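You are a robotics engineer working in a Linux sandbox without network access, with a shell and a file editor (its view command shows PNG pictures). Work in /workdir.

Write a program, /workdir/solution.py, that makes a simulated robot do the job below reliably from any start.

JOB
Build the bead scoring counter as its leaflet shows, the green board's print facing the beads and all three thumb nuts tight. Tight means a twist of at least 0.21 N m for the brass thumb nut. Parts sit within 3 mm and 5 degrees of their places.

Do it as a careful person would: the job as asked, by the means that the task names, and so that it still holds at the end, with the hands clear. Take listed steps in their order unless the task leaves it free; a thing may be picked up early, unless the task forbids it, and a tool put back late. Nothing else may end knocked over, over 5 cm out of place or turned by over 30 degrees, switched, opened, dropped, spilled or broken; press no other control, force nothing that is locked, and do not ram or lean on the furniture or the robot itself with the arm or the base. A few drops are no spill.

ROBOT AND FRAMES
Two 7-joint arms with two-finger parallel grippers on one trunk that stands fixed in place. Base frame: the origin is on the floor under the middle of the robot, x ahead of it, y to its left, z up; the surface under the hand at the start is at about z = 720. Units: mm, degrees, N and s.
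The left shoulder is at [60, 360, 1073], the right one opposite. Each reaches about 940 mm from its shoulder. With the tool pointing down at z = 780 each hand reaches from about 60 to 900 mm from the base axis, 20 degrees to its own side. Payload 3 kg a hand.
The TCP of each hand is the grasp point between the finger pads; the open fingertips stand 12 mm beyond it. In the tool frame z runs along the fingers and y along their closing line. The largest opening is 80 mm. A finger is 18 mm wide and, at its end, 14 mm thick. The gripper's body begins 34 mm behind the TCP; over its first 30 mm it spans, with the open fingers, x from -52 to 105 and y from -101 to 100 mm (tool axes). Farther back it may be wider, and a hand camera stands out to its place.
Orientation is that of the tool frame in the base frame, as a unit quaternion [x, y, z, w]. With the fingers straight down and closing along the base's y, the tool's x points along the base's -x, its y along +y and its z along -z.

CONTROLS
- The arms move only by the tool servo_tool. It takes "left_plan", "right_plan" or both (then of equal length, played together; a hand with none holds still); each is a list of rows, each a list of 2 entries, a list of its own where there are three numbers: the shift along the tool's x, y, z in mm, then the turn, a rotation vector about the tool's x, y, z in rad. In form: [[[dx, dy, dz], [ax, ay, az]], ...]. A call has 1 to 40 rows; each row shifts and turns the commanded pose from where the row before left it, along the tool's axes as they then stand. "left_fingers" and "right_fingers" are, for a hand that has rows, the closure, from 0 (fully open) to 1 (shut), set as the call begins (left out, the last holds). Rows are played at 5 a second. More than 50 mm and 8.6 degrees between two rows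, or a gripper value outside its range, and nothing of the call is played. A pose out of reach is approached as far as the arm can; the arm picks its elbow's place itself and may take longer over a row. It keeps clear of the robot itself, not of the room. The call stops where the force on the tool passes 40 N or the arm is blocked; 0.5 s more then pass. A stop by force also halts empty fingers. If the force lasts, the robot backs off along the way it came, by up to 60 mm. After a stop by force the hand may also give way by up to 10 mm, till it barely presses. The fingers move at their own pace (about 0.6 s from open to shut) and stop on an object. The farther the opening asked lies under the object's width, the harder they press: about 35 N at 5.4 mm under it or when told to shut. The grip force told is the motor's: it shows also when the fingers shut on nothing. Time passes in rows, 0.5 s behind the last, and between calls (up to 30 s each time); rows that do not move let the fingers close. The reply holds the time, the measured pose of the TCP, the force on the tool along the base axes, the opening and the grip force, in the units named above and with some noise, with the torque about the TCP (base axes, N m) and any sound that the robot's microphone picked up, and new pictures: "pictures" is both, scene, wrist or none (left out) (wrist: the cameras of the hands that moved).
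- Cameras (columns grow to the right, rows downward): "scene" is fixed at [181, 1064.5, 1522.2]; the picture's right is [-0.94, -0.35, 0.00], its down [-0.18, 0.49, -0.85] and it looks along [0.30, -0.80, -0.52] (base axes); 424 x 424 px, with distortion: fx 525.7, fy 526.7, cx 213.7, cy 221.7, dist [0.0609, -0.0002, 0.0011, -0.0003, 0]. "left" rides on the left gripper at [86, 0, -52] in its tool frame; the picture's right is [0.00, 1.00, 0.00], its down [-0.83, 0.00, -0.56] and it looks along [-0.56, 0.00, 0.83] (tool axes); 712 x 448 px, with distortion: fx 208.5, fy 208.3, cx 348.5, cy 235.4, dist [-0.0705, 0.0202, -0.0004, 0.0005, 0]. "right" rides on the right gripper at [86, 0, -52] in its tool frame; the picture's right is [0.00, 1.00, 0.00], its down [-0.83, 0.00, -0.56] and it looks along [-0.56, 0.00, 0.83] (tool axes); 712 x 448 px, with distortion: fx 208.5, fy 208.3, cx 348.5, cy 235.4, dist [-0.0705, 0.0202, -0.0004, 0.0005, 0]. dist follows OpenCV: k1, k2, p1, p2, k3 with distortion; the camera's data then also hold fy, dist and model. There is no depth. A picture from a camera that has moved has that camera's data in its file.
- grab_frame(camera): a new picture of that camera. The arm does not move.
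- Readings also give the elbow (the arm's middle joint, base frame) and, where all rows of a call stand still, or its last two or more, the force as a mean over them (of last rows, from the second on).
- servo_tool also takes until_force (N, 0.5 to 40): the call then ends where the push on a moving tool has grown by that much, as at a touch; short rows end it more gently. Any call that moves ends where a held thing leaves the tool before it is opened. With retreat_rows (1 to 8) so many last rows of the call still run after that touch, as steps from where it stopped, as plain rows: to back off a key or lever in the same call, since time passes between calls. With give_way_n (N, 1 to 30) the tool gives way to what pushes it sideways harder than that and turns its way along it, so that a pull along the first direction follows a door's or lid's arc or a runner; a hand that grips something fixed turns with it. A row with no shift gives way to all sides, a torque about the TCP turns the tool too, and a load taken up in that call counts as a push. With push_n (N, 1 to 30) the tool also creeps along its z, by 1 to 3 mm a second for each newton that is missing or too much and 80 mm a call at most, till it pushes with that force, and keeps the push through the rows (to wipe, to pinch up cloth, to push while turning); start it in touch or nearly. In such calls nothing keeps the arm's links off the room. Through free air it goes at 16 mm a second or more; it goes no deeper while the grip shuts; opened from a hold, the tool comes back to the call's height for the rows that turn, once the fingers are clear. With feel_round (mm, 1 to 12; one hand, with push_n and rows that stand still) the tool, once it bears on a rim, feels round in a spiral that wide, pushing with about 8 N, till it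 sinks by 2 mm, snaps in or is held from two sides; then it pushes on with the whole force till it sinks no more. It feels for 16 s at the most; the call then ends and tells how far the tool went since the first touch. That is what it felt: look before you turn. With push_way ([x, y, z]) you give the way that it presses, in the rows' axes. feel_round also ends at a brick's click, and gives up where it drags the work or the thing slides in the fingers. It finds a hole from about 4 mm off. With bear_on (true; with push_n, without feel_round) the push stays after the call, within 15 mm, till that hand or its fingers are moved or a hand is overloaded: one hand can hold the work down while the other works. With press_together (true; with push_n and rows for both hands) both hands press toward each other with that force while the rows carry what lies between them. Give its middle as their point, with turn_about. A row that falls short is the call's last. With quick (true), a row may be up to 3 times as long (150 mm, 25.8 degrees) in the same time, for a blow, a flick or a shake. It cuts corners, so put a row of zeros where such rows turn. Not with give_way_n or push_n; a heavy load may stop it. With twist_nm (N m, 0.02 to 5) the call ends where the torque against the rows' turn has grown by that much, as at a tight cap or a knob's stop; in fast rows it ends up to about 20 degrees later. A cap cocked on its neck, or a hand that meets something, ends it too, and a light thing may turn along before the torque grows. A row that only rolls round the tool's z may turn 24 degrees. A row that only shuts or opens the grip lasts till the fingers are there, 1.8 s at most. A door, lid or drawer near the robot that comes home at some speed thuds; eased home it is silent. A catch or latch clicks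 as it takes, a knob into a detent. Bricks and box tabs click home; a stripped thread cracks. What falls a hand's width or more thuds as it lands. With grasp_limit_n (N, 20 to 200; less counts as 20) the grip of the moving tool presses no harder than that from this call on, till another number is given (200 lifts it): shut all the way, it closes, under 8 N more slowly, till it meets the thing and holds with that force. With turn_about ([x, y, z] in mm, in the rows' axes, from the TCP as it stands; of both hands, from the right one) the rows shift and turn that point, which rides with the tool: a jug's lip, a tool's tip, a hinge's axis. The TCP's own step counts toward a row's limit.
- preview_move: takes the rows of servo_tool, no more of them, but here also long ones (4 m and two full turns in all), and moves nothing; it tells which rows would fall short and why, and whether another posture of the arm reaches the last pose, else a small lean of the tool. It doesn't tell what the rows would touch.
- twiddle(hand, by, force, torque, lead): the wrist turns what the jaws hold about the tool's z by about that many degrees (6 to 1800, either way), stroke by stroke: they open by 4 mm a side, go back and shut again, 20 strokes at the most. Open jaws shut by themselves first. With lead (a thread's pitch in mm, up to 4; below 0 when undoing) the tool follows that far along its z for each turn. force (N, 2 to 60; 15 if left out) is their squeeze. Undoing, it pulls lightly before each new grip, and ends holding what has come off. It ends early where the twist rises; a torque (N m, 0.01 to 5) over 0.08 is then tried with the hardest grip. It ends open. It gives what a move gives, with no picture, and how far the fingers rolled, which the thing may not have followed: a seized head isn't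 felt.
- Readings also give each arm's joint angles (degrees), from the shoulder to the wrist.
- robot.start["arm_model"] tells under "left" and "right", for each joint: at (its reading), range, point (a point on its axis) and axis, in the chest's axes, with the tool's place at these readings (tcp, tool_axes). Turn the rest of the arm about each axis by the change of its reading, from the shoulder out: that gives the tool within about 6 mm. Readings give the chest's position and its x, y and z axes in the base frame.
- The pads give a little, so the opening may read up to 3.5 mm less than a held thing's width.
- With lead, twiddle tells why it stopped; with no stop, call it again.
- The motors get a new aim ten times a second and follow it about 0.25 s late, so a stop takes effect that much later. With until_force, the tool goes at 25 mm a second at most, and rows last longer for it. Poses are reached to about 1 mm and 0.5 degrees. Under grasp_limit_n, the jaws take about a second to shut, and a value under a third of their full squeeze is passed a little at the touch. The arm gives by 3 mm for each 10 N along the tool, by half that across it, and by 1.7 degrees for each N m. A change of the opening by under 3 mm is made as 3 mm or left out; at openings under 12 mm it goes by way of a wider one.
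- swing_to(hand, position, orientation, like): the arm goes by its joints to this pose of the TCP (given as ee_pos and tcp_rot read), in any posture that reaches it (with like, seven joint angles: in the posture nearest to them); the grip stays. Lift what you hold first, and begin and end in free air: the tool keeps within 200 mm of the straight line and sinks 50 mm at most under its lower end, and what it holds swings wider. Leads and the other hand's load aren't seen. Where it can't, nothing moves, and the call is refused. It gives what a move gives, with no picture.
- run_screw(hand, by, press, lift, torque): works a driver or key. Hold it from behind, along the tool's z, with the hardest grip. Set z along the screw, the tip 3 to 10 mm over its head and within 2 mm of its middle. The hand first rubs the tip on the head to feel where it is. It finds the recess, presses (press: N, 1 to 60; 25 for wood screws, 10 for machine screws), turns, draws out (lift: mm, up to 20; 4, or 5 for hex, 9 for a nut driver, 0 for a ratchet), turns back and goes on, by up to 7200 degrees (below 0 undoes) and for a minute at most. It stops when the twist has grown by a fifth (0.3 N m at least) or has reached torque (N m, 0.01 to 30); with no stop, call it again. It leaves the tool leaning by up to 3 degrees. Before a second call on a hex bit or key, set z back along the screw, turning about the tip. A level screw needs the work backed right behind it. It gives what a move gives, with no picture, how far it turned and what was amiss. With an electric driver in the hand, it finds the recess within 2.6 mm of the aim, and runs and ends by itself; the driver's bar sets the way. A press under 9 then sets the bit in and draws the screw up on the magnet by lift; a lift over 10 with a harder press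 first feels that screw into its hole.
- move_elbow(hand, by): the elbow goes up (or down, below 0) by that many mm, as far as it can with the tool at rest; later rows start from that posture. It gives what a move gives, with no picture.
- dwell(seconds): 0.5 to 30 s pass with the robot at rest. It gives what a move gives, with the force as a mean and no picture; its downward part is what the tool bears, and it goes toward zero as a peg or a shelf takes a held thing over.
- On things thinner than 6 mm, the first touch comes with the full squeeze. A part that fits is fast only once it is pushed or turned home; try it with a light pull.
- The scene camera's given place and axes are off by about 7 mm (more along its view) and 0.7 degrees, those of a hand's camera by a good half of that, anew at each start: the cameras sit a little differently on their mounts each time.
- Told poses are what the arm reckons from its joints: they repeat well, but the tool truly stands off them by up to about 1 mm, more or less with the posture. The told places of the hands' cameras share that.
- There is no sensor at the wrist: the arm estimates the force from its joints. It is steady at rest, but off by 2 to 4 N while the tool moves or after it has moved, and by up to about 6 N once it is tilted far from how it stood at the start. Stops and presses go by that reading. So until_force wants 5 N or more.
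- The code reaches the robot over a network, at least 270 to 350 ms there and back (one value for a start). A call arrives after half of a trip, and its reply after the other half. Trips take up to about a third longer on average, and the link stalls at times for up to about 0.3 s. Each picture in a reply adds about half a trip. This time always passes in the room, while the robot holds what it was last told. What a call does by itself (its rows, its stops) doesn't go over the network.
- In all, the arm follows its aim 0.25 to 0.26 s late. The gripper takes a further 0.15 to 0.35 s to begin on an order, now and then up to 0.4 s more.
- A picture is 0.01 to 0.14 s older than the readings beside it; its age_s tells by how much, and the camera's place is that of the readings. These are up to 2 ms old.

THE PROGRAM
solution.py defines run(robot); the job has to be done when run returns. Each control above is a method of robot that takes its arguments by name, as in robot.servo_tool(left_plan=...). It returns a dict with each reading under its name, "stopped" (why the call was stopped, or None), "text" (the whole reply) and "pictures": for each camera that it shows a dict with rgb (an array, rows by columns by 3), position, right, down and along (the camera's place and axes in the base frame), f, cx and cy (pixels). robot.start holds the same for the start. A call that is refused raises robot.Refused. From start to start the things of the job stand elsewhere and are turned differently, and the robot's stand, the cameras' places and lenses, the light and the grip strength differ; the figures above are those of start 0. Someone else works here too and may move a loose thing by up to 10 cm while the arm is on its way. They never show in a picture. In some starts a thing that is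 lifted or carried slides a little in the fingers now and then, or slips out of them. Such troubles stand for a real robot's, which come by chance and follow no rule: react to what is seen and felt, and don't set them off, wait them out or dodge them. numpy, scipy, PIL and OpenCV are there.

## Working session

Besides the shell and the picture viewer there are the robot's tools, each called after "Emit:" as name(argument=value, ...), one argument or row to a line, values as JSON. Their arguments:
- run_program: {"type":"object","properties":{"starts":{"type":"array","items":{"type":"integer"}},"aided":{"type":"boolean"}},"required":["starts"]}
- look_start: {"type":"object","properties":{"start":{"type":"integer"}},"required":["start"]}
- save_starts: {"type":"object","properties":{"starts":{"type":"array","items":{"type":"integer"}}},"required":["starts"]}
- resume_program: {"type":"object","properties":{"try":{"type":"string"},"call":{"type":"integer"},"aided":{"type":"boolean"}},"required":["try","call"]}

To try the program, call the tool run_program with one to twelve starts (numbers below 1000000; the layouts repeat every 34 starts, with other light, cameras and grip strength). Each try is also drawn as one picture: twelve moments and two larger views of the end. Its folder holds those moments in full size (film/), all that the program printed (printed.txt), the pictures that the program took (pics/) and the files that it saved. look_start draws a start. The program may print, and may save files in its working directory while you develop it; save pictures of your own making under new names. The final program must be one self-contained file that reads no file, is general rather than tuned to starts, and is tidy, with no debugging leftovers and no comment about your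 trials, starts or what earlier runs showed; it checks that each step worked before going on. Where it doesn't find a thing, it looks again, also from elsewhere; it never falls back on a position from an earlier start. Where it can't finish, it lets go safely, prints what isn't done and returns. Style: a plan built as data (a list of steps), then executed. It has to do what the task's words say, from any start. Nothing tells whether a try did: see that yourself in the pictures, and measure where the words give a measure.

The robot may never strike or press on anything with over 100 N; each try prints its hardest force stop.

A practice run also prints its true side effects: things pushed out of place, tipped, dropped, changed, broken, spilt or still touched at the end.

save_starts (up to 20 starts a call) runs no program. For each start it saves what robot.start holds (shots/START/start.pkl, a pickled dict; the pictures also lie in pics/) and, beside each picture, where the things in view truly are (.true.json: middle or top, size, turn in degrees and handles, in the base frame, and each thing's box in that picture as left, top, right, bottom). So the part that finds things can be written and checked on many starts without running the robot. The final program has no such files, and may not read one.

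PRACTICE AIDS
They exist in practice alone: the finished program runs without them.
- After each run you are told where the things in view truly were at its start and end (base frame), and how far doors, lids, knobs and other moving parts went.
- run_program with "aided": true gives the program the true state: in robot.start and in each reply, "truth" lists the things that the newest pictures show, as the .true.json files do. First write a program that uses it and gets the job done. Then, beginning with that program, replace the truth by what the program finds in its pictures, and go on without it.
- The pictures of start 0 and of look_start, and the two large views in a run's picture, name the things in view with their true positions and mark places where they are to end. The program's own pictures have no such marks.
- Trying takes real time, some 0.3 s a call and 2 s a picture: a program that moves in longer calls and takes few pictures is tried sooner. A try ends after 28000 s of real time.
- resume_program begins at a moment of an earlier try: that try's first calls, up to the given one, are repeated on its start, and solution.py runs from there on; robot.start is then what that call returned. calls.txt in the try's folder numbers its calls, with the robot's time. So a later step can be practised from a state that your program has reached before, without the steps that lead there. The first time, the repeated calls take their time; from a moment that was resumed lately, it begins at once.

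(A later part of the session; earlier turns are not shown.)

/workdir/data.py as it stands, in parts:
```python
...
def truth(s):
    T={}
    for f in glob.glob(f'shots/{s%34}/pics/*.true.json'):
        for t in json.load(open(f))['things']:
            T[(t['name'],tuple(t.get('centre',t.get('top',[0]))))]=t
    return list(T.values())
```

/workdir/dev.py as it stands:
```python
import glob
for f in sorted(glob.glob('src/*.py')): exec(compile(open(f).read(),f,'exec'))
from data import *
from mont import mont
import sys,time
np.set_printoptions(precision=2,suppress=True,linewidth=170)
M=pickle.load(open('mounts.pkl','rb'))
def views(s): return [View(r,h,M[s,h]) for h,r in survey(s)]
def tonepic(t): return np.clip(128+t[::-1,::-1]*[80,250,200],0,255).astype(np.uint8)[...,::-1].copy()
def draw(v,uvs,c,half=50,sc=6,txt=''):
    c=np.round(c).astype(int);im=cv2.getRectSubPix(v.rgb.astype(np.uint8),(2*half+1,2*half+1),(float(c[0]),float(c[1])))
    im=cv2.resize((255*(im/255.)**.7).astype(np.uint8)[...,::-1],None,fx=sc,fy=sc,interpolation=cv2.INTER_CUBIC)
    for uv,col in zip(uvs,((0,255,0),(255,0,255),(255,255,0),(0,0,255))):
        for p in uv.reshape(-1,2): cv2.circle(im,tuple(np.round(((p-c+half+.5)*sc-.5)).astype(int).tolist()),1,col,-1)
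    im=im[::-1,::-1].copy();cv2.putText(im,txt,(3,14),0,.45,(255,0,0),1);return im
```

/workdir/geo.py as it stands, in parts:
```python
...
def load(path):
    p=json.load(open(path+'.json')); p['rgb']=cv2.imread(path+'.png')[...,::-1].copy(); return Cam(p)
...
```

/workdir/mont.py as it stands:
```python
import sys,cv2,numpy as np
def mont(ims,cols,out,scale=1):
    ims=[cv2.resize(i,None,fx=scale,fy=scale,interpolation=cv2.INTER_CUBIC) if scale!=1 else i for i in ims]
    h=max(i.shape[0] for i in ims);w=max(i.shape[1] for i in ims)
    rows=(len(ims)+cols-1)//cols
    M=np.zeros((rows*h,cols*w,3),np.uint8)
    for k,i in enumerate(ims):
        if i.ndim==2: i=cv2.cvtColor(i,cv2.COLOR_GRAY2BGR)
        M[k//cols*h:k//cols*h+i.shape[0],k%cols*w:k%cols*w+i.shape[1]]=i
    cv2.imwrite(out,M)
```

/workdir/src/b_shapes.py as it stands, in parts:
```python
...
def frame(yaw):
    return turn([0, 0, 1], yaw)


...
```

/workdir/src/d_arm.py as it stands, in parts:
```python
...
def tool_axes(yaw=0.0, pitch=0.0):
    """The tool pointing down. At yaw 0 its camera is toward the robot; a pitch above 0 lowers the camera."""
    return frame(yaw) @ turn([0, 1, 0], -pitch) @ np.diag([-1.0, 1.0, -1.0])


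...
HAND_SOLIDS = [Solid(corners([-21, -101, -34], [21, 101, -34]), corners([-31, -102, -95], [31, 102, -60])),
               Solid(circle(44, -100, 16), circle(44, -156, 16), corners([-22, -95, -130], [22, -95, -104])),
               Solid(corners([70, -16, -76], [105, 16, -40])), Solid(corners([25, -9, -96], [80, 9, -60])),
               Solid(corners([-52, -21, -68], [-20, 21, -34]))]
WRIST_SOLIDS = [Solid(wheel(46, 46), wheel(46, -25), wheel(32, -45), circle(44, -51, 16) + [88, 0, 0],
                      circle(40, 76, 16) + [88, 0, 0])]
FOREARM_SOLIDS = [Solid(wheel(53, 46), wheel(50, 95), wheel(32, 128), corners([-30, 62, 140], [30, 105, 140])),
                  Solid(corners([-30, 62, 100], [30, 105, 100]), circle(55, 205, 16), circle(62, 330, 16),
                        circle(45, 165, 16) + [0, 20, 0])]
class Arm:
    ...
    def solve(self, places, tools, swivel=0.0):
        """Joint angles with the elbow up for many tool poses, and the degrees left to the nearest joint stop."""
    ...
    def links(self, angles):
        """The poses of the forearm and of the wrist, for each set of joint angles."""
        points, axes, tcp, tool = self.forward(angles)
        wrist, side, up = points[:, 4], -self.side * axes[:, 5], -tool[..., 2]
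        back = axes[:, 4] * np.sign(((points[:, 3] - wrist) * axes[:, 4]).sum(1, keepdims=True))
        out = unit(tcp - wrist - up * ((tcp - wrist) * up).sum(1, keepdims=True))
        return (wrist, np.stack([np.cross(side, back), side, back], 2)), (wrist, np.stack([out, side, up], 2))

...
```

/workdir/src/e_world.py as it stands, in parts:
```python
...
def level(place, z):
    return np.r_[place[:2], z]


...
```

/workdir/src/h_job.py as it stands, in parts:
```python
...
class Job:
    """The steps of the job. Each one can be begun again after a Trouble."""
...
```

```bash
cd /workdir && find . -name 'log.pkl' -o -name '*.pkl' | xargs ls -la | head -70; du -sh runs shots v pics; cat data.py; head -30 runs/018_start5/calls.txt; cat runs/018_start5/printed.txt
```

```text
-rw-r--r-- 1 agent agent  857115 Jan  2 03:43 ./cal.pkl
-rw-r--r-- 1 agent agent  559349 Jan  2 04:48 ./found.pkl
-rw-r--r-- 1 agent agent    2149 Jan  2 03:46 ./mounts.pkl
-rw-r--r-- 1 agent agent   30578 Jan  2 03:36 ./runs/012_start1/log.pkl
-rw-r--r-- 1 agent agent   30581 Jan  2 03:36 ./runs/012_start13/log.pkl
-rw-r--r-- 1 agent agent   30600 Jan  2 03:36 ./runs/012_start16/log.pkl
-rw-r--r-- 1 agent agent   30613 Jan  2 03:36 ./runs/012_start7/log.pkl
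-rw-r--r-- 1 agent agent   33952 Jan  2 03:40 ./runs/013_start0/log.pkl
-rw-r--r-- 1 agent agent   33899 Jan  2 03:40 ./runs/013_start1/log.pkl
-rw-r--r-- 1 agent agent   33904 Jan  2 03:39 ./runs/013_start12/log.pkl
-rw-r--r-- 1 agent agent   33896 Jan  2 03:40 ./runs/013_start13/log.pkl
-rw-r--r-- 1 agent agent   33958 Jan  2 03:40 ./runs/013_start16/log.pkl
-rw-r--r-- 1 agent agent   33919 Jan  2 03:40 ./runs/013_start19/log.pkl
-rw-r--r-- 1 agent agent   33834 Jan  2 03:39 ./runs/013_start2/log.pkl
-rw-r--r-- 1 agent agent   33856 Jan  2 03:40 ./runs/013_start24/log.pkl
-rw-r--r-- 1 agent agent   33839 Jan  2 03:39 ./runs/013_start3/log.pkl
-rw-r--r-- 1 agent agent   33837 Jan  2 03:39 ./runs/013_start5/log.pkl
-rw-r--r-- 1 agent agent   33900 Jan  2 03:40 ./runs/013_start7/log.pkl
-rw-r--r-- 1 agent agent   33894 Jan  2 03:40 ./runs/013_start8/log.pkl
-rw-r--r-- 1 agent agent   14624 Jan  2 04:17 ./runs/014_start8/log.pkl
-rw-r--r-- 1 agent agent  107436 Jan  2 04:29 ./runs/015_start8/log.pkl
-rw-r--r-- 1 agent agent 6655291 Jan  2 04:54 ./runs/017_start3/log.pkl
-rw-r--r-- 1 agent agent 2458150 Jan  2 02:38 ./shots/0/start.pkl
-rw-r--r-- 1 agent agent 2458148 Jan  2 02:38 ./shots/1/start.pkl
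-rw-r--r-- 1 agent agent 2458150 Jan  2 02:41 ./shots/10/start.pkl
-rw-r--r-- 1 agent agent 2458145 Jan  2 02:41 ./shots/11/start.pkl
-rw-r--r-- 1 agent agent 2458145 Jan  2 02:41 ./shots/12/start.pkl
-rw-r--r-- 1 agent agent 2458147 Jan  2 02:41 ./shots/13/start.pkl
-rw-r--r-- 1 agent agent 2458145 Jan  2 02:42 ./shots/14/start.pkl
-rw-r--r-- 1 agent agent 2458143 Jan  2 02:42 ./shots/15/start.pkl
-rw-r--r-- 1 agent agent 2458148 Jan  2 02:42 ./shots/16/start.pkl
-rw-r--r-- 1 agent agent 2458142 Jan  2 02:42 ./shots/17/start.pkl
-rw-r--r-- 1 agent agent 2458147 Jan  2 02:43 ./shots/18/start.pkl
-rw-r--r-- 1 agent agent 2458144 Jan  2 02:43 ./shots/19/start.pkl
-rw-r--r-- 1 agent agent 2458148 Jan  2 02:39 ./shots/2/start.pkl
-rw-r--r-- 1 agent agent 2458143 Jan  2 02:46 ./shots/20/start.pkl
-rw-r--r-- 1 agent agent 2458145 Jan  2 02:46 ./shots/21/start.pkl
-rw-r--r-- 1 agent agent 2458148 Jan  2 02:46 ./shots/22/start.pkl
-rw-r--r-- 1 agent agent 2458145 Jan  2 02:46 ./shots/23/start.pkl
-rw-r--r-- 1 agent agent 2458146 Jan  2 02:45 ./shots/24/start.pkl
-rw-r--r-- 1 agent agent 2458143 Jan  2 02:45 ./shots/25/start.pkl
-rw-r--r-- 1 agent agent 2458146 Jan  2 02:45 ./shots/26/start.pkl
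-rw-r--r-- 1 agent agent 2458152 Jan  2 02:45 ./shots/27/start.pkl
-rw-r--r-- 1 agent agent 2458145 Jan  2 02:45 ./shots/28/start.pkl
-rw-r--r-- 1 agent agent 2458144 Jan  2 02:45 ./shots/29/start.pkl
-rw-r--r-- 1 agent agent 2458143 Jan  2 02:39 ./shots/3/start.pkl
-rw-r--r-- 1 agent agent 2458145 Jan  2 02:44 ./shots/30/start.pkl
-rw-r--r-- 1 agent agent 2458151 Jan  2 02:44 ./shots/31/start.pkl
-rw-r--r-- 1 agent agent 2458154 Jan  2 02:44 ./shots/32/start.pkl
-rw-r--r-- 1 agent agent 2458146 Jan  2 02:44 ./shots/33/start.pkl
-rw-r--r-- 1 agent agent 2458143 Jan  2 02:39 ./shots/4/start.pkl
-rw-r--r-- 1 agent agent 2458143 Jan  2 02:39 ./shots/5/start.pkl
-rw-r--r-- 1 agent agent 2458148 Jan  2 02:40 ./shots/6/start.pkl
-rw-r--r-- 1 agent agent 2458147 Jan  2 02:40 ./shots/7/start.pkl
-rw-r--r-- 1 agent agent 2458149 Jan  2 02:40 ./shots/8/start.pkl
-rw-r--r-- 1 agent agent 2458145 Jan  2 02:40 ./shots/9/start.pkl
50M	runs
119M	shots
2.3M	v
4.0K	pics
import pickle,glob,cv2,numpy as np,json
from scipy.spatial.transform import Rotation as Rot
STARTS=(0,1,2,3,5,7,8,12,13,16,19,24)
def survey(s,run=13):
    d=f'runs/{run:03d}_start{s}'
    log=pickle.load(open(d+'/log.pkl','rb'))
    fs=[f for f in sorted(glob.glob(d+'/pics/*.png')) if not f.split('/')[-1].startswith('000')]
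    out=[]
    for (h,r,c),f in zip(log,fs):
        assert h in f
        c=dict(c);c['rgb']=cv2.imread(f)[...,::-1].copy()
        r=dict(r);r['pictures']={h:c}
        out.append((h,r))
    return out
def truth(s):
    T={}
    for f in glob.glob(f'shots/{s%34}/pics/*.true.json'):
        for t in json.load(open(f))['things']:
            T[(t['name'],tuple(t.get('centre',t.get('top',[0]))))]=t
    return list(T.values())
1 1.7 s servo_tool
2 4.1 s servo_tool
3 7.2 s servo_tool
4 10.4 s servo_tool
5 15.3 s servo_tool
6 18.8 s servo_tool
7 23.3 s servo_tool
8 26.0 s servo_tool
9 30.7 s servo_tool
10 33.2 s servo_tool
11 36.1 s servo_tool
12 39.4 s servo_tool
13 44.1 s servo_tool
14 47.6 s servo_tool
15 52.1 s servo_tool
16 54.8 s servo_tool
17 86.5 s servo_tool
18 89.7 s servo_tool
19 92.9 s servo_tool
20 95.1 s servo_tool
21 100.2 s servo_tool
22 102.0 s servo_tool
23 103.5 s servo_tool
24 107.5 s servo_tool
25 109.2 s servo_tool
26 112.3 s servo_tool
27 116.8 s servo_tool
28 119.9 s servo_tool
29 123.2 s servo_tool
30 125.4 s servo_tool
check the counter: the arm fell short
check the counter: the arm fell short
Not done: check the counter
calls 477 t 1252.2 heard []
```

```bash
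cd /workdir && grep -l twiddle e*.py runs/*/solution.py; grep -n twiddle e*.py | head; for r in runs/*; do if grep -q twiddle $r/calls.txt 2>/dev/null; then echo == $r; grep -n twiddle $r/calls.txt; tail -c 3500 $r/printed.txt; fi; done
```

```text
e5.py
e6.py
runs/007_start0/solution.py
runs/008_start0/solution.py
e5.py:15:        x.call('twiddle',h,hand=h,by=720,force=20,torque=.3,lead=.8);x.pic(h)
e6.py:16:    x.call('twiddle',h,hand=h,by=180,force=20,torque=.35,lead=.8);x.pic(h)
== runs/007_start0
38:38 136.7 s twiddle
40:40 199.7 s twiddle
1 servo_tool r t 41.8 [651.1, 11.3, 898.4] e [0. 0. 0. 0. 0. 0.] F [0.6, -1.0, 0.4] T [-0.03, 0.13, -0.02] gap 79.9 0.0 ["right joints allow a turn about the tool's z of: [200.0, -180.0]"]
2 servo_tool r t 46.5 [505.7, -81.8, 780.1] e [-0.3 -0.1  0.1 -0.   0.2  0. ] F [-1.6, 1.8, 0.7] T [-0.12, -0.38, 0.14] gap 79.9 0.1 ["right joints allow a turn about the tool's z of: [130.0, -280.0]"]
3 servo_tool r t 48.5 [505.5, -81.0, 734.1] e [-0.5  0.7  0.6 -0.   0.1  0. ] F [-0.4, -0.7, -1.1] T [0.24, -0.15, 0.12] gap 47.9 0.0 ["right joints allow a turn about the tool's z of: [130.0, -280.0]"]
5 servo_tool r t 50.4 [505.3, -81.2, 733.8] e [-0.6  0.3  0.1 -0.   0.1  0. ] F [-0.4, -0.8, -1.2] T [0.25, -0.13, 0.12] gap 28.5 35.3 ["right joints allow a turn about the tool's z of: [130.0, -280.0]"]
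7 servo_tool r t 55.8 [650.1, 13.0, 936.2] e [-0.6  1.   0.2 -0.1 -0.1 -0.3] F [-0.7, 0.9, -1.7] T [-0.19, -0.32, 0.03] gap 28.5 35.7 ["right joints allow a turn about the tool's z of: [190.0, -170.0]"]
9 servo_tool r t 59.3 [649.9, 12.0, 918.8] e [-0.8  0.  -1.2 -0.1 -0.1  0.1] F [-1.0, 0.0, -2.8] T [-0.12, -0.14, 0.16] gap 28.1 34.7 ["right joints allow a turn about the tool's z of: [190.0, -170.0]"]
11 servo_tool r t 61.2 [650.0, 12.0, 918.8] e [-0.7  0.  -1.2 -0.1 -0.1  0.1] F [-1.1, 0.2, -4.2] T [-0.11, -0.13, 0.2] gap 28.1 35.4 ["right joints allow a turn about the tool's z of: [190.0, -170.0]"]
12 servo_tool r t 78.7 [650.7, 12.0, 918.7] e [ 0.   0.  -1.3  0.1 -0.1  0.1] F [0.0, -2.2, 3.1] T [-0.1, 0.11, 0.05] gap 28.1 35.3 ["right joints allow a turn about the tool's z of: [210.0, -170.0]", 'the right tool went since the first touch: [0.2, -0.2, -0.1]']
14 servo_tool r t 82.9 [650.7, 12.5, 918.4] e [  0.    0.5  -0.3  -0.3  -0.  179.7] F [-0.4, -2.4, 4.0] T [-0.06, 0.07, 0.01] gap 28.1 34.7 ["right joints allow a turn about the tool's z of: [30.0, -350.0]"]
16 servo_tool r t 84.9 [650.7, 12.4, 918.4] e [ 0.  -0.1  0.  -0.   0.   0.2] F [-0.4, -2.4, 4.0] T [-0.08, 0.04, 0.04] gap 28.1 34.6 ["right joints allow a turn about the tool's z of: [30.0, -350.0]"]
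17 twiddle r t 136.7 [650.5, 11.3, 917.8] e [-0.2 -1.2 -0.6  0.2 -0.8 -0.7] F [-1.8, 1.0, -0.3] T [-0.11, -0.29, 0.18] gap 44.3 0.1 ['fingers rolled: 720.0', 'strokes: 5']
19 twiddle r t 199.7 [650.7, 11.8, 917.3] e [  0.2   0.5  -0.5  -3.9  -0.9 179.6] F [-0.3, 1.4, -0.6] T [-0.14, 0.07, -0.01] gap 44.3 0.0 ['fingers rolled: 720.0', 'strokes: 6']
== runs/008_start0
38:38 136.7 s twiddle
40:40 199.7 s twiddle
51:51 240.1 s twiddle
1 servo_tool r t 204.1 [651.2, 11.8, 913.4] e [ 0.5 -0.2 -0.6  0.1  0.2 -0.1] F [-1.7, 0.8, -1.4] T [-0.06, -0.14, 0.07] gap 44.3 0.0 ["right joints allow a turn about the tool's z of: [350.0, -30.0]"]
2 servo_tool r t 206.0 [651.1, 11.9, 913.4] e [ 0.4 -0.1 -0.6  0.1  0.2 -0.3] F [-1.8, 0.7, -1.4] T [-0.03, -0.14, 0.08] gap 28.4 34.9 ["right joints allow a turn about the tool's z of: [350.0, -30.0]"]
3 servo_tool r t 209.9 [651.2, 11.6, 912.9] e [ 0.5 -0.4 -1.1  0.2 -0.1 59.7] F [-1.8, -0.2, 0.7] T [0.12, -0.28, -0.04] gap 28.2 34.2 ["right joints allow a turn about the tool's z of: [50.0, -330.0]"]
4 servo_tool r t 211.5 [651.5, 11.6, 912.9] e [ 0.8 -0.4 -0.4  0.1  0.5 -0.3] F [-0.3, -0.3, 0.0] T [0.11, -0.14, 0.06] gap 40.1 0.1 ["right joints allow a turn about the tool's z of: [50.0, -330.0]"]
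5 servo_tool r t 215.4 [651.6, 11.9, 913.5] e [  0.9  -0.1   0.2   0.    0.  -59.6] F [-0.4, 0.4, -1.0] T [-0.06, -0.19, -0.09] gap 40.1 0.1 ["right joints allow a turn about the tool's z of: [350.0, -30.0]"]
6 servo_tool r t 216.8 [650.8, 11.4, 912.9] e [ 0.1 -0.6 -0.4  0.1  0.1 -0.1] F [0.2, -0.4, 0.0] T [-0.04, 0.17, 0.0] gap 29.0 35.2 ["right joints allow a turn about the tool's z of: [350.0, -30.0]"]
7 servo_tool r t 221.6 [651.1, 11.6, 912.7] e [  0.4  -0.4  -0.6   0.2   0.1 129.5] F [-0.2, -0.7, 0.4] T [0.16, -0.04, 0.19] gap 28.6 35.4 ["right joints allow a turn about the tool's z of: [120.0, -260.0]", 'stopped in row 12 (right hand): the torque grew by the amount asked; the commanded pose is now the measured one']
8 servo_tool r t 223.2 [651.1, 11.6, 912.7] e [ 0.   0.   0.7  0.1  0.1 69.5] F [-0.3, -0.7, -0.1] T [0.09, -0.06, 0.13] gap 28.6 35.1 ["right joints allow a turn about the tool's z of: [120.0, -260.0]"]
9 servo_tool r t 224.5 [651.1, 11.6, 912.7] e [ 0.   0.   0.7  0.1  0.1 69.4] F [0.1, -0.5, -0.2] T [0.13, -0.03, 0.11] gap 39.6 0.1 ["right joints allow a turn about the tool's z of: [120.0, -260.0]"]
10 servo_tool r t 225.9 [651.1, 11.6, 912.7] e [ 0.   0.   0.7  0.1  0.1 69.5] F [0.1, -0.5, -0.2] T [0.13, -0.03, 0.11] gap 39.6 0.1 ["right joints allow a turn about the tool's z of: [120.0, -260.0]"]
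11 twiddle r t 240.1 [651.1, 11.5, 912.7] e [ 0.  -0.1  0.7  0.1  0.1 44.4] F [-0.9, 1.5, -0.7] T [-0.1, -0.07, 0.12] gap 44.3 0.1 ['fingers rolled: 11.0', 'strokes: 2', 'stopped: the twist at the wrist rose to the torque asked for']
== runs/009_start0
38:38 136.7 s twiddle
40:40 199.7 s twiddle
1 servo_tool r t 227.0 [651.4, 11.6, 911.5] e [ 0.2  0.1  0.2 -0.  -0.  -0.1] F [-0.2, 0.0, 0.3] T [0.02, -0.07, 0.08] gap 39.6 0.2 ["right joints allow a turn about the tool's z of: [120.0, -260.0]"]
2 servo_tool r t 228.9 [651.4, 11.5, 911.5] e [ 0.2  0.   0.2 -0.  -0.  -0.1] F [0.0, -0.2, 0.4] T [-0.07, -0.08, 0.16] gap 28.7 34.8 ["right joints allow a turn about the tool's z of: [120.0, -260.0]"]
0 8.3 [-0.07, -0.15, 0.04] [-1.0, -0.1, -0.2] 28.6 None right []
1 7.1 [-0.09, -0.14, 0.0] [-1.1, -0.1, -0.1] 28.5 None right []
2 6.2 [-0.07, -0.11, 0.1] [-1.4, 0.4, -0.6] 28.3 None right []
3 5.2 [0.0, -0.27, 0.05] [-1.2, -0.6, 0.7] 28.2 None right []
4 4.6 [0.08, -0.24, 0.07] [-1.4, -1.3, 0.5] 28.2 None right []
5 3.3 [0.24, -0.19, 0.14] [-1.1, -0.5, 0.0] 28.2 None right []
6 2.5 [0.06, -0.27, 0.17] [-1.3, 0.0, -1.2] 28.2 None right []
7 1.5 [-0.02, -0.14, 0.18] [0.2, -0.5, -1.4] 28.2 None right []
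8 0.6 [0.08, -0.07, -0.04] [0.4, -0.6, -1.5] 28.2 None right []
9 -0.3 [0.13, -0.02, 0.04] [-0.7, -1.9, -0.1] 28.2 None right []
10 -2.5 [0.24, -0.13, 0.12] [-0.8, -1.4, 0.4] 28.2 None right []
11 -4.5 [-0.07, -0.01, 0.0] [-1.3, -1.0, -0.2] 28.2 None right []
12 -6.4 [0.12, -0.17, 0.29] [-1.1, -0.1, -0.9] 28.2 None right []
13 -8.4 [-0.1, -0.21, 0.19] [-1.6, 0.1, -0.1] 28.2 None right []
14 -10.3 [0.02, -0.14, 0.28] [-1.9, -0.5, 0.4] 28.2 None right []
15 -12.3 [-0.17, -0.07, 0.06] [-1.0, -0.2, 1.0] 28.2 None right []
16 -14.3 [0.13, -0.13, 0.08] [-0.4, -1.9, 0.1] 28.2 None right []
17 -16.1 [-0.02, -0.01, 0.13] [0.0, -1.0, 0.9] 28.2 None right []
18 -18.1 [0.19, -0.22, 0.34] [-1.1, -0.3, -0.2] 28.2 None right []
19 -20.1 [0.15, -0.27, 0.48] [-1.6, -0.6, -0.4] 28.2 None right []
20 -22.1 [-0.07, -0.34, 0.52] [-0.3, -0.2, 0.7] 28.2 None right []
21 -23.9 [-0.24, -0.31, 0.35] [-1.4, 0.5, -1.3] 28.2 None right []
== runs/010_start0
38:38 136.7 s twiddle
40:40 199.7 s twiddle
1 servo_tool r t 266.8 [650.9, 11.5, 911.5] e [ 0.   0.1  0.   0.1 -0.  -0.6] F [-1.0, 0.5, -1.3] T [-0.31, -0.31, -0.02] gap 48.2 0.1 ["right joints allow a turn about the tool's z of: [80.0, -290.0]"]
2 servo_tool r t 271.5 [651.4, 11.7, 911.4] e [ 0.5  0.2 -0.1 -0.2 -0.3 -0.6] F [-0.7, 0.2, -0.4] T [-0.17, -0.13, 0.11] gap 48.2 0.0 ["right joints allow a turn about the tool's z of: [230.0, -140.0]"]
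3 servo_tool r t 273.4 [651.3, 11.1, 911.3] e [ 0.4 -0.4 -0.2 -0.  -0.3 -0.9] F [-0.8, -1.3, -0.7] T [-0.06, -0.08, 0.02] gap 28.5 35.3 ["right joints allow a turn about the tool's z of: [230.0, -140.0]"]
0 123.3 0.01 28.3 None []
1 121.8 0.29 28.2 None []
2 120.2 0.59 28.2 None []
3 118.2 0.5 28.2 None []
4 116.2 0.47 28.2 None []
5 114.3 0.41 28.4 None []
6 112.2 0.48 28.6 None []
7 109.9 0.39 28.8 None []
8 108.0 0.26 29.0 None []
9 106.0 0.5 29.1 None []
10 101.8 0.33 29.3 None []
11 97.7 0.36 29.4 None []
12 93.5 0.11 29.3 None []
13 89.6 0.02 29.1 None []
14 85.5 0.13 28.7 None []
15 80.9 0.06 28.2 None []
16 78.2 0.59 28.2 None []
17 74.2 0.46 28.6 None []
18 70.0 0.42 29.0 None []
19 66.1 0.14 29.1 None []
20 62.0 0.48 29.3 None []
21 57.4 0.25 29.3 None []
22 53.4 0.11 29.1 None []
23 49.5 -0.02 28.9 None []
24 45.3 0.07 28.4 None []
25 41.7 0.33 28.2 None []
26 38.2 0.71 28.5 None []
27 33.7 0.59 28.9 None []
28 29.9 0.36 29.1 None []
29 25.7 0.33 29.4 None []
30 21.9 0.29 29.4 None []
31 17.5 0.22 29.3 None []
32 13.3 0.11 29.0 None []
33 8.9 0.01 28.6 None []
34 5.5 0.24 28.2 None []
35 2.2 0.76 28.3 None []
36 -1.9 0.62 28.7 None []
37 -6.2 0.44 29.1 None []
38 -10.3 0.26 29.3 None []
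39 -14.4 0.0 29.4 None []
```

```bash
cd /workdir && python - <<'E'
from data import *
T=truth(0)
for t in T: print({k:v for k,v in t.items() if k!='box'})
E
ls runs; ls runs/013_start0 runs/017_start3 v | head -120
```

```text
{'name': 'white score bead', 'centre': [602.0, 223.0, 730.0], 'size': [36.0, 34.0, 20.0], 'yaw': 18.0, 'tilt': 0, 'foot_top_z': [720.0, 740.0]}
{'name': 'white score bead', 'centre': [438.0, 64.0, 730.0], 'size': [36.0, 34.0, 20.0], 'yaw': -150.0, 'tilt': 0, 'foot_top_z': [720.0, 740.0]}
{'name': 'white score bead', 'centre': [780.0, 88.0, 730.0], 'size': [36.0, 34.0, 20.0], 'yaw': -118.0, 'tilt': 0, 'foot_top_z': [720.0, 740.0]}
{'name': 'white score bead', 'centre': [750.0, 1.0, 730.0], 'size': [36.0, 34.0, 20.0], 'yaw': -81.0, 'tilt': 0, 'foot_top_z': [720.0, 740.0]}
{'name': 'black score bead', 'centre': [548.0, 147.0, 730.0], 'size': [36.0, 34.0, 20.0], 'yaw': -44.0, 'tilt': 0, 'foot_top_z': [720.0, 740.0]}
{'name': 'yellow score bead', 'centre': [571.0, -113.0, 730.0], 'size': [36.0, 34.0, 20.0], 'yaw': 28.0, 'tilt': 0, 'foot_top_z': [720.0, 740.0]}
{'name': 'yellow score bead', 'centre': [722.0, -75.0, 730.0], 'size': [36.0, 34.0, 20.0], 'yaw': -163.0, 'tilt': 0, 'foot_top_z': [720.0, 740.0]}
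{'name': 'yellow score bead', 'centre': [485.0, 161.0, 730.0], 'size': [36.0, 34.0, 20.0], 'yaw': -172.0, 'tilt': 0, 'foot_top_z': [720.0, 740.0]}
{'name': 'yellow score bead', 'centre': [668.0, 239.0, 730.0], 'size': [36.0, 34.0, 20.0], 'yaw': 15.0, 'tilt': 0, 'foot_top_z': [720.0, 740.0]}
{'name': 'black score bead', 'centre': [539.0, -8.0, 730.0], 'size': [36.0, 34.0, 20.0], 'yaw': 22.0, 'tilt': 0, 'foot_top_z': [720.0, 740.0]}
{'name': 'red score bead', 'centre': [858.0, 298.0, 730.0], 'size': [36.0, 34.0, 20.0], 'yaw': -164.0, 'tilt': 0, 'foot_top_z': [720.0, 740.0]}
{'name': 'red score bead', 'centre': [777.0, 193.0, 730.0], 'size': [36.0, 34.0, 20.0], 'yaw': -141.0, 'tilt': 0, 'foot_top_z': [720.0, 740.0]}
{'name': 'red score bead', 'centre': [448.0, -163.0, 730.0], 'size': [36.0, 34.0, 20.0], 'yaw': -84.0, 'tilt': 0, 'foot_top_z': [720.0, 740.0]}
{'name': 'red score bead', 'centre': [668.0, 162.0, 730.0], 'size': [36.0, 34.0, 20.0], 'yaw': 43.0, 'tilt': 0, 'foot_top_z': [720.0, 740.0]}
{'name': 'black score bead', 'centre': [785.0, 317.0, 730.0], 'size': [36.0, 34.0, 20.0], 'yaw': 65.0, 'tilt': 0, 'foot_top_z': [720.0, 740.0]}
{'name': 'green back board', 'centre': [773.0, -231.0, 803.0], 'size': [160.0, 4.0, 159.0], 'yaw': -89.0, 'tilt': 2, 'foot_top_z': [724.0, 883.0]}
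003_start0
004_start0
005_start0
006_start0
007_start0
008_start0
009_start0
010_start0
011_start0
012_start1
012_start13
012_start16
012_start7
013_start0
013_start1
013_start12
013_start13
013_start16
013_start19
013_start2
013_start24
013_start3
013_start5
013_start7
013_start8
014_start8
015_start8
016_start16
017_start0
017_start3
018_start0
018_start1
018_start2
018_start3
018_start4
018_start5
runs/013_start0:
calls.txt
film.png
log.pkl
printed.txt
solution.py

runs/017_start3:
calls.txt
film.png
log.pkl
printed.txt
solution.py

v:
a.png
b.png
```

```bash
cd /workdir && python - <<'E'
from data import *
import collections
names=collections.Counter()
for s in range(34):
    T=truth(s); names.update(t['name'] for t in T)
    g=lambda n:[t for t in T if n in t['name']]
    f=lambda t:(tuple(int(x) for x in t.get('centre',t.get('top'))[:2]),int(t['yaw']))
    print(s,'board',[f(t) for t in g('green back')],'other',[(t['name'][:14],f(t)) for t in T if not any(k in t['name'] for k in('bead','green back','nut'))])
print(names)
E
python - <<'E'
import pickle
F=pickle.load(open('/workdir/found.pkl','rb'))
for s,v in F.items(): print(s,type(v), list(v.keys()) if isinstance(v,dict) else len(v))
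E
cat /workdir/t8.py
```

```text
0 board [((773, -231), -89)] other []
1 board [((769, -367), -79)] other []
2 board [((759, -280), -94)] other []
3 board [((772, -312), -80)] other []
4 board [((725, -216), -83)] other []
5 board [((707, -327), -91)] other []
6 board [((730, -270), -83)] other []
7 board [((864, -215), -75)] other []
8 board [((738, -217), -81)] other []
9 board [((786, -333), -93)] other []
10 board [((750, -274), -100)] other []
11 board [((718, -201), -92)] other []
12 board [((784, -140), -87)] other []
13 board [((750, -179), -77)] other []
14 board [((730, -120), -80)] other []
15 board [((739, -266), -96)] other []
16 board [((846, -251), -103)] other []
17 board [((764, -197), -101)] other []
18 board [((798, -267), -90)] other []
19 board [((796, -355), -73)] other []
20 board [((770, -166), -88)] other []
21 board [((766, -278), -105)] other []
22 board [((809, -196), -80)] other []
23 board [((739, -219), -92)] other []
24 board [((826, -281), -85)] other []
25 board [((730, -220), -94)] other []
26 board [((740, -199), -73)] other []
27 board [((837, -167), -90)] other []
28 board [((748, -229), -84)] other []
29 board [((770, -306), -89)] other []
30 board [((785, -280), -91)] other []
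31 board [((734, -261), -91)] other []
32 board [((755, -283), -95)] other []
33 board [((774, -167), -94)] other []
Counter({'white score bead': 136, 'yellow score bead': 136, 'red score bead': 136, 'black score bead': 102, 'green back board': 34})
0 <class 'dict'> ['base', 'bar', 'board', 'stand', 'leaflet', 'loose', 'clutter', 'bare', 'stacks', 'board_in', 'bar_on', 'frame_out']
1 <class 'dict'> ['base', 'bar', 'board', 'stand', 'leaflet', 'loose', 'clutter', 'bare', 'stacks', 'board_in', 'bar_on', 'frame_out']
2 <class 'dict'> ['base', 'bar', 'board', 'stand', 'leaflet', 'loose', 'clutter', 'bare', 'stacks', 'board_in', 'bar_on', 'frame_out']
3 <class 'dict'> ['base', 'bar', 'board', 'stand', 'leaflet', 'loose', 'clutter', 'bare', 'stacks', 'board_in', 'bar_on', 'frame_out']
5 <class 'dict'> ['base', 'bar', 'board', 'stand', 'leaflet', 'loose', 'clutter', 'bare', 'stacks', 'board_in', 'bar_on', 'frame_out']
7 <class 'dict'> ['base', 'bar', 'board', 'stand', 'leaflet', 'loose', 'clutter', 'bare', 'stacks', 'board_in', 'bar_on', 'frame_out']
8 <class 'dict'> ['base', 'bar', 'board', 'stand', 'leaflet', 'loose', 'clutter', 'bare', 'stacks', 'board_in', 'bar_on', 'frame_out']
12 <class 'dict'> ['base', 'bar', 'board', 'stand', 'leaflet', 'loose', 'clutter', 'bare', 'stacks', 'board_in', 'bar_on', 'frame_out']
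13 <class 'dict'> ['base', 'bar', 'board', 'stand', 'leaflet', 'loose', 'clutter', 'bare', 'stacks', 'board_in', 'bar_on', 'frame_out']
16 <class 'dict'> ['base', 'bar', 'board', 'stand', 'leaflet', 'loose', 'clutter', 'bare', 'stacks', 'board_in', 'bar_on', 'frame_out']
19 <class 'dict'> ['base', 'bar', 'board', 'stand', 'leaflet', 'loose', 'clutter', 'bare', 'stacks', 'board_in', 'bar_on', 'frame_out']
24 <class 'dict'> ['base', 'bar', 'board', 'stand', 'leaflet', 'loose', 'clutter', 'bare', 'stacks', 'board_in', 'bar_on', 'frame_out']
from dev import *
R={};ims=[]
for s in STARTS:
    V=views(s);t=time.time();W=World()
    W.base=find_base(V);W.board=find_board(V);V2=[v.past(W.screens()) for v in V]
    W.stand=(level(W.board[0],740),W.board[1])
    W.bar=find_bar(V2);W.leaflet=find_leaflet(V2,W.base);V2=[v.past(W.screens()) for v in V];W.note_clutter(V2)
    F=find_rounds(V2);t2=time.time()-t
    T=truth(s);E=[];rest=[]
    for k,p,sh in F:
        m=[t for t in T if np.linalg.norm(np.array(t['centre'])-p)<12 and t['name'].startswith(k)]
        if m: E.append([*(p-m[0]['centre'])[:2],sh])
        else: rest.append((k,p[:2].round().tolist(),round(sh,2)))
    E=np.array(E);print(s,len(E),E.std(0),E[:,2].min().round(2),len(rest),[r for r in rest if r[0]!='nut' or r[2]<.6],W.bar is None,W.leaflet is None,round(t2))
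    W.loose=[Loose(k,p) for k,p,_ in F];R[s]=W.__dict__
    im=np.zeros((800,1100,3),np.uint8)
    for p in W.bare: cv2.circle(im,(int(470-p[1]),int(1020-p[0])),3,(0,120,0),-1)
    for p in W.obstacles(): cv2.circle(im,(int(470-p[1]),int(1020-p[0])),2,(255,int(min(255,(p[2]-720)*1.5)),100),-1)
    ims.append(im)
pickle.dump(R,open('found.pkl','wb'));mont(ims,4,'v/a.png',.36)
```

View /workdir/runs/018_start5/film.png

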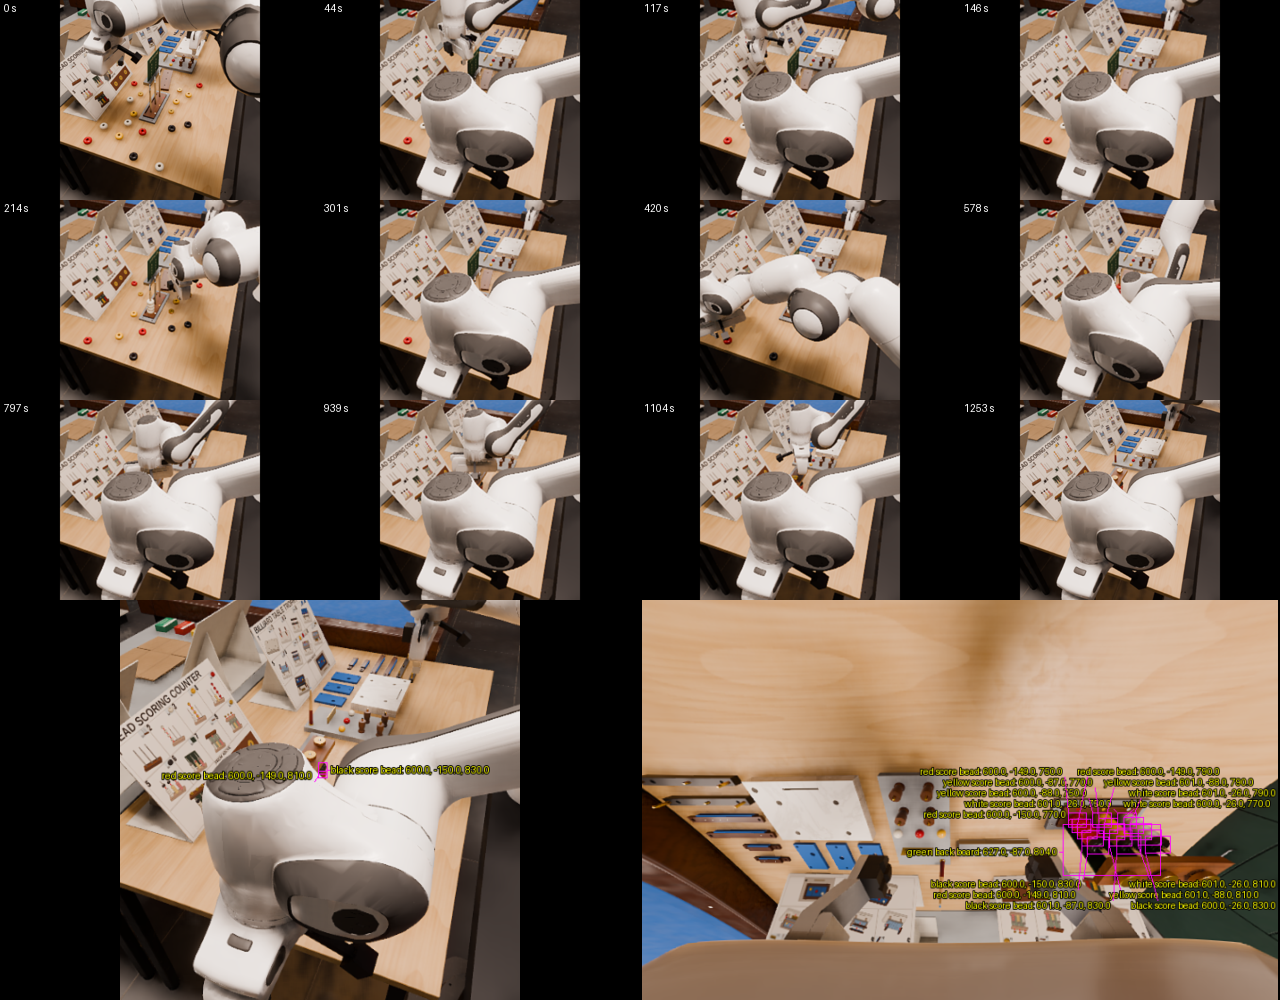

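```bash
cd /workdir && cat > t23.py <<'E'
from dev import *
S=pickle.load(open('shots/0/start.pkl','rb'))
class Rb: start=S
job=Job(Rb);l,r=job.hands
print(l.arm.range)
def dense(s):
    h=ConvexHull(s.points);w=np.random.default_rng(0).dirichlet([.6]*3,6);return np.concatenate([s.points,(w@s.points[h.simplices]).reshape(-1,3)])
DH,DW,DF=[np.concatenate([dense(s) for s in X]) for X in (HAND_SOLIDS,WRIST_SOLIDS,FOREARM_SOLIDS)]
def arm_pts(hand,place,tool):
    a,sp=hand.arm.solve(place[None],tool[None]);fo,wr=hand.arm.links(a)
    return np.concatenate([place+DH@tool.T,wr[0][0]+DW@wr[1][0].T,fo[0][0]+DF@fo[1][0].T]),a[0],sp[0]
B=[np.array([x,y,740.]) for x,y in ((600,12),(600,-138),(700,12),(700,-138))]
R=[KDTree(np.concatenate([arm_pts(r,b+[23+dx,y,145+z],tool_axes(yaw))[0] for y in (31,-31) for dx,z in ((0,0),(8,25),(0,100)) for yaw in (90,-90)])) for b in B]
out=[]
for az,d,z,pitch in itertools.product((20,30,40,50),(200,230,260),(170,200,230),(0,10,18)):
    res=[]
    for b,T in zip(B,R):
        ax=frame(-az);place=level(b,720+z)-d*ax[:,0];tool=ax@tool_axes(0,pitch)
        P,a,sp=arm_pts(l,place,tool)
        cam=place+tool@[86,0,-52]
        top=b+np.array([[31,80,170],[31,-80,170]]);q=(top-cam)@tool
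        ang=np.degrees(np.arctan2(-q[:,0],q[:,2])).max()
        res.append((min(150,T.query(P[::3],distance_upper_bound=150)[0].min()),a[5],sp,ang,a[3]))
    res=np.array(res)
    if res[:,0].min()>30 and res[:,1].min()>12 and res[:,2].min()>3 and res[:,3].max()<74: print(az,d,z,pitch,'clear %.0f j6 %.0f spare %.0f ang %.0f j4 %.0f'%(*res[:,:3].min(0),*res[:,3:].max(0)))
E
time python t23.py
```

```text
[[-164.  164.]
 [ -99.   99.]
 [-164.  164.]
 [   6.  174.]
 [-164.  164.]
 [ -33.  179.]
 [-209.  119.]]
20 230 230 18 clear 37 j6 17 spare 13 ang 63 j4 161
20 260 200 10 clear 43 j6 21 spare 11 ang 74 j4 163
20 260 230 10 clear 40 j6 28 spare 12 ang 69 j4 162
20 260 230 18 clear 60 j6 16 spare 8 ang 63 j4 166
30 230 200 10 clear 34 j6 20 spare 14 ang 73 j4 160
30 230 230 18 clear 47 j6 15 spare 10 ang 63 j4 164
30 260 200 10 clear 62 j6 20 spare 9 ang 74 j4 165
30 260 230 10 clear 55 j6 27 spare 10 ang 70 j4 164
30 260 230 18 clear 75 j6 15 spare 5 ang 64 j4 169
40 230 200 10 clear 43 j6 21 spare 15 ang 73 j4 159
40 230 230 10 clear 36 j6 27 spare 16 ang 69 j4 158
40 230 230 18 clear 52 j6 15 spare 11 ang 63 j4 163
40 260 200 10 clear 72 j6 21 spare 10 ang 74 j4 164
40 260 230 10 clear 66 j6 27 spare 11 ang 70 j4 163
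40 260 230 18 clear 76 j6 15 spare 6 ang 64 j4 168
50 200 200 18 clear 38 j6 14 spare 19 ang 67 j4 155
50 230 200 10 clear 50 j6 23 spare 18 ang 73 j4 156
50 230 200 18 clear 66 j6 12 spare 15 ang 67 j4 159
50 230 230 10 clear 44 j6 28 spare 19 ang 69 j4 155
50 230 230 18 clear 56 j6 17 spare 15 ang 63 j4 159
50 260 200 10 clear 78 j6 23 spare 13 ang 74 j4 161
50 260 230 10 clear 73 j6 28 spare 14 ang 70 j4 160
50 260 230 18 clear 79 j6 16 spare 10 ang 64 j4 164
real	0m5.059s
user	0m5.150s
sys	0m0.088s
```

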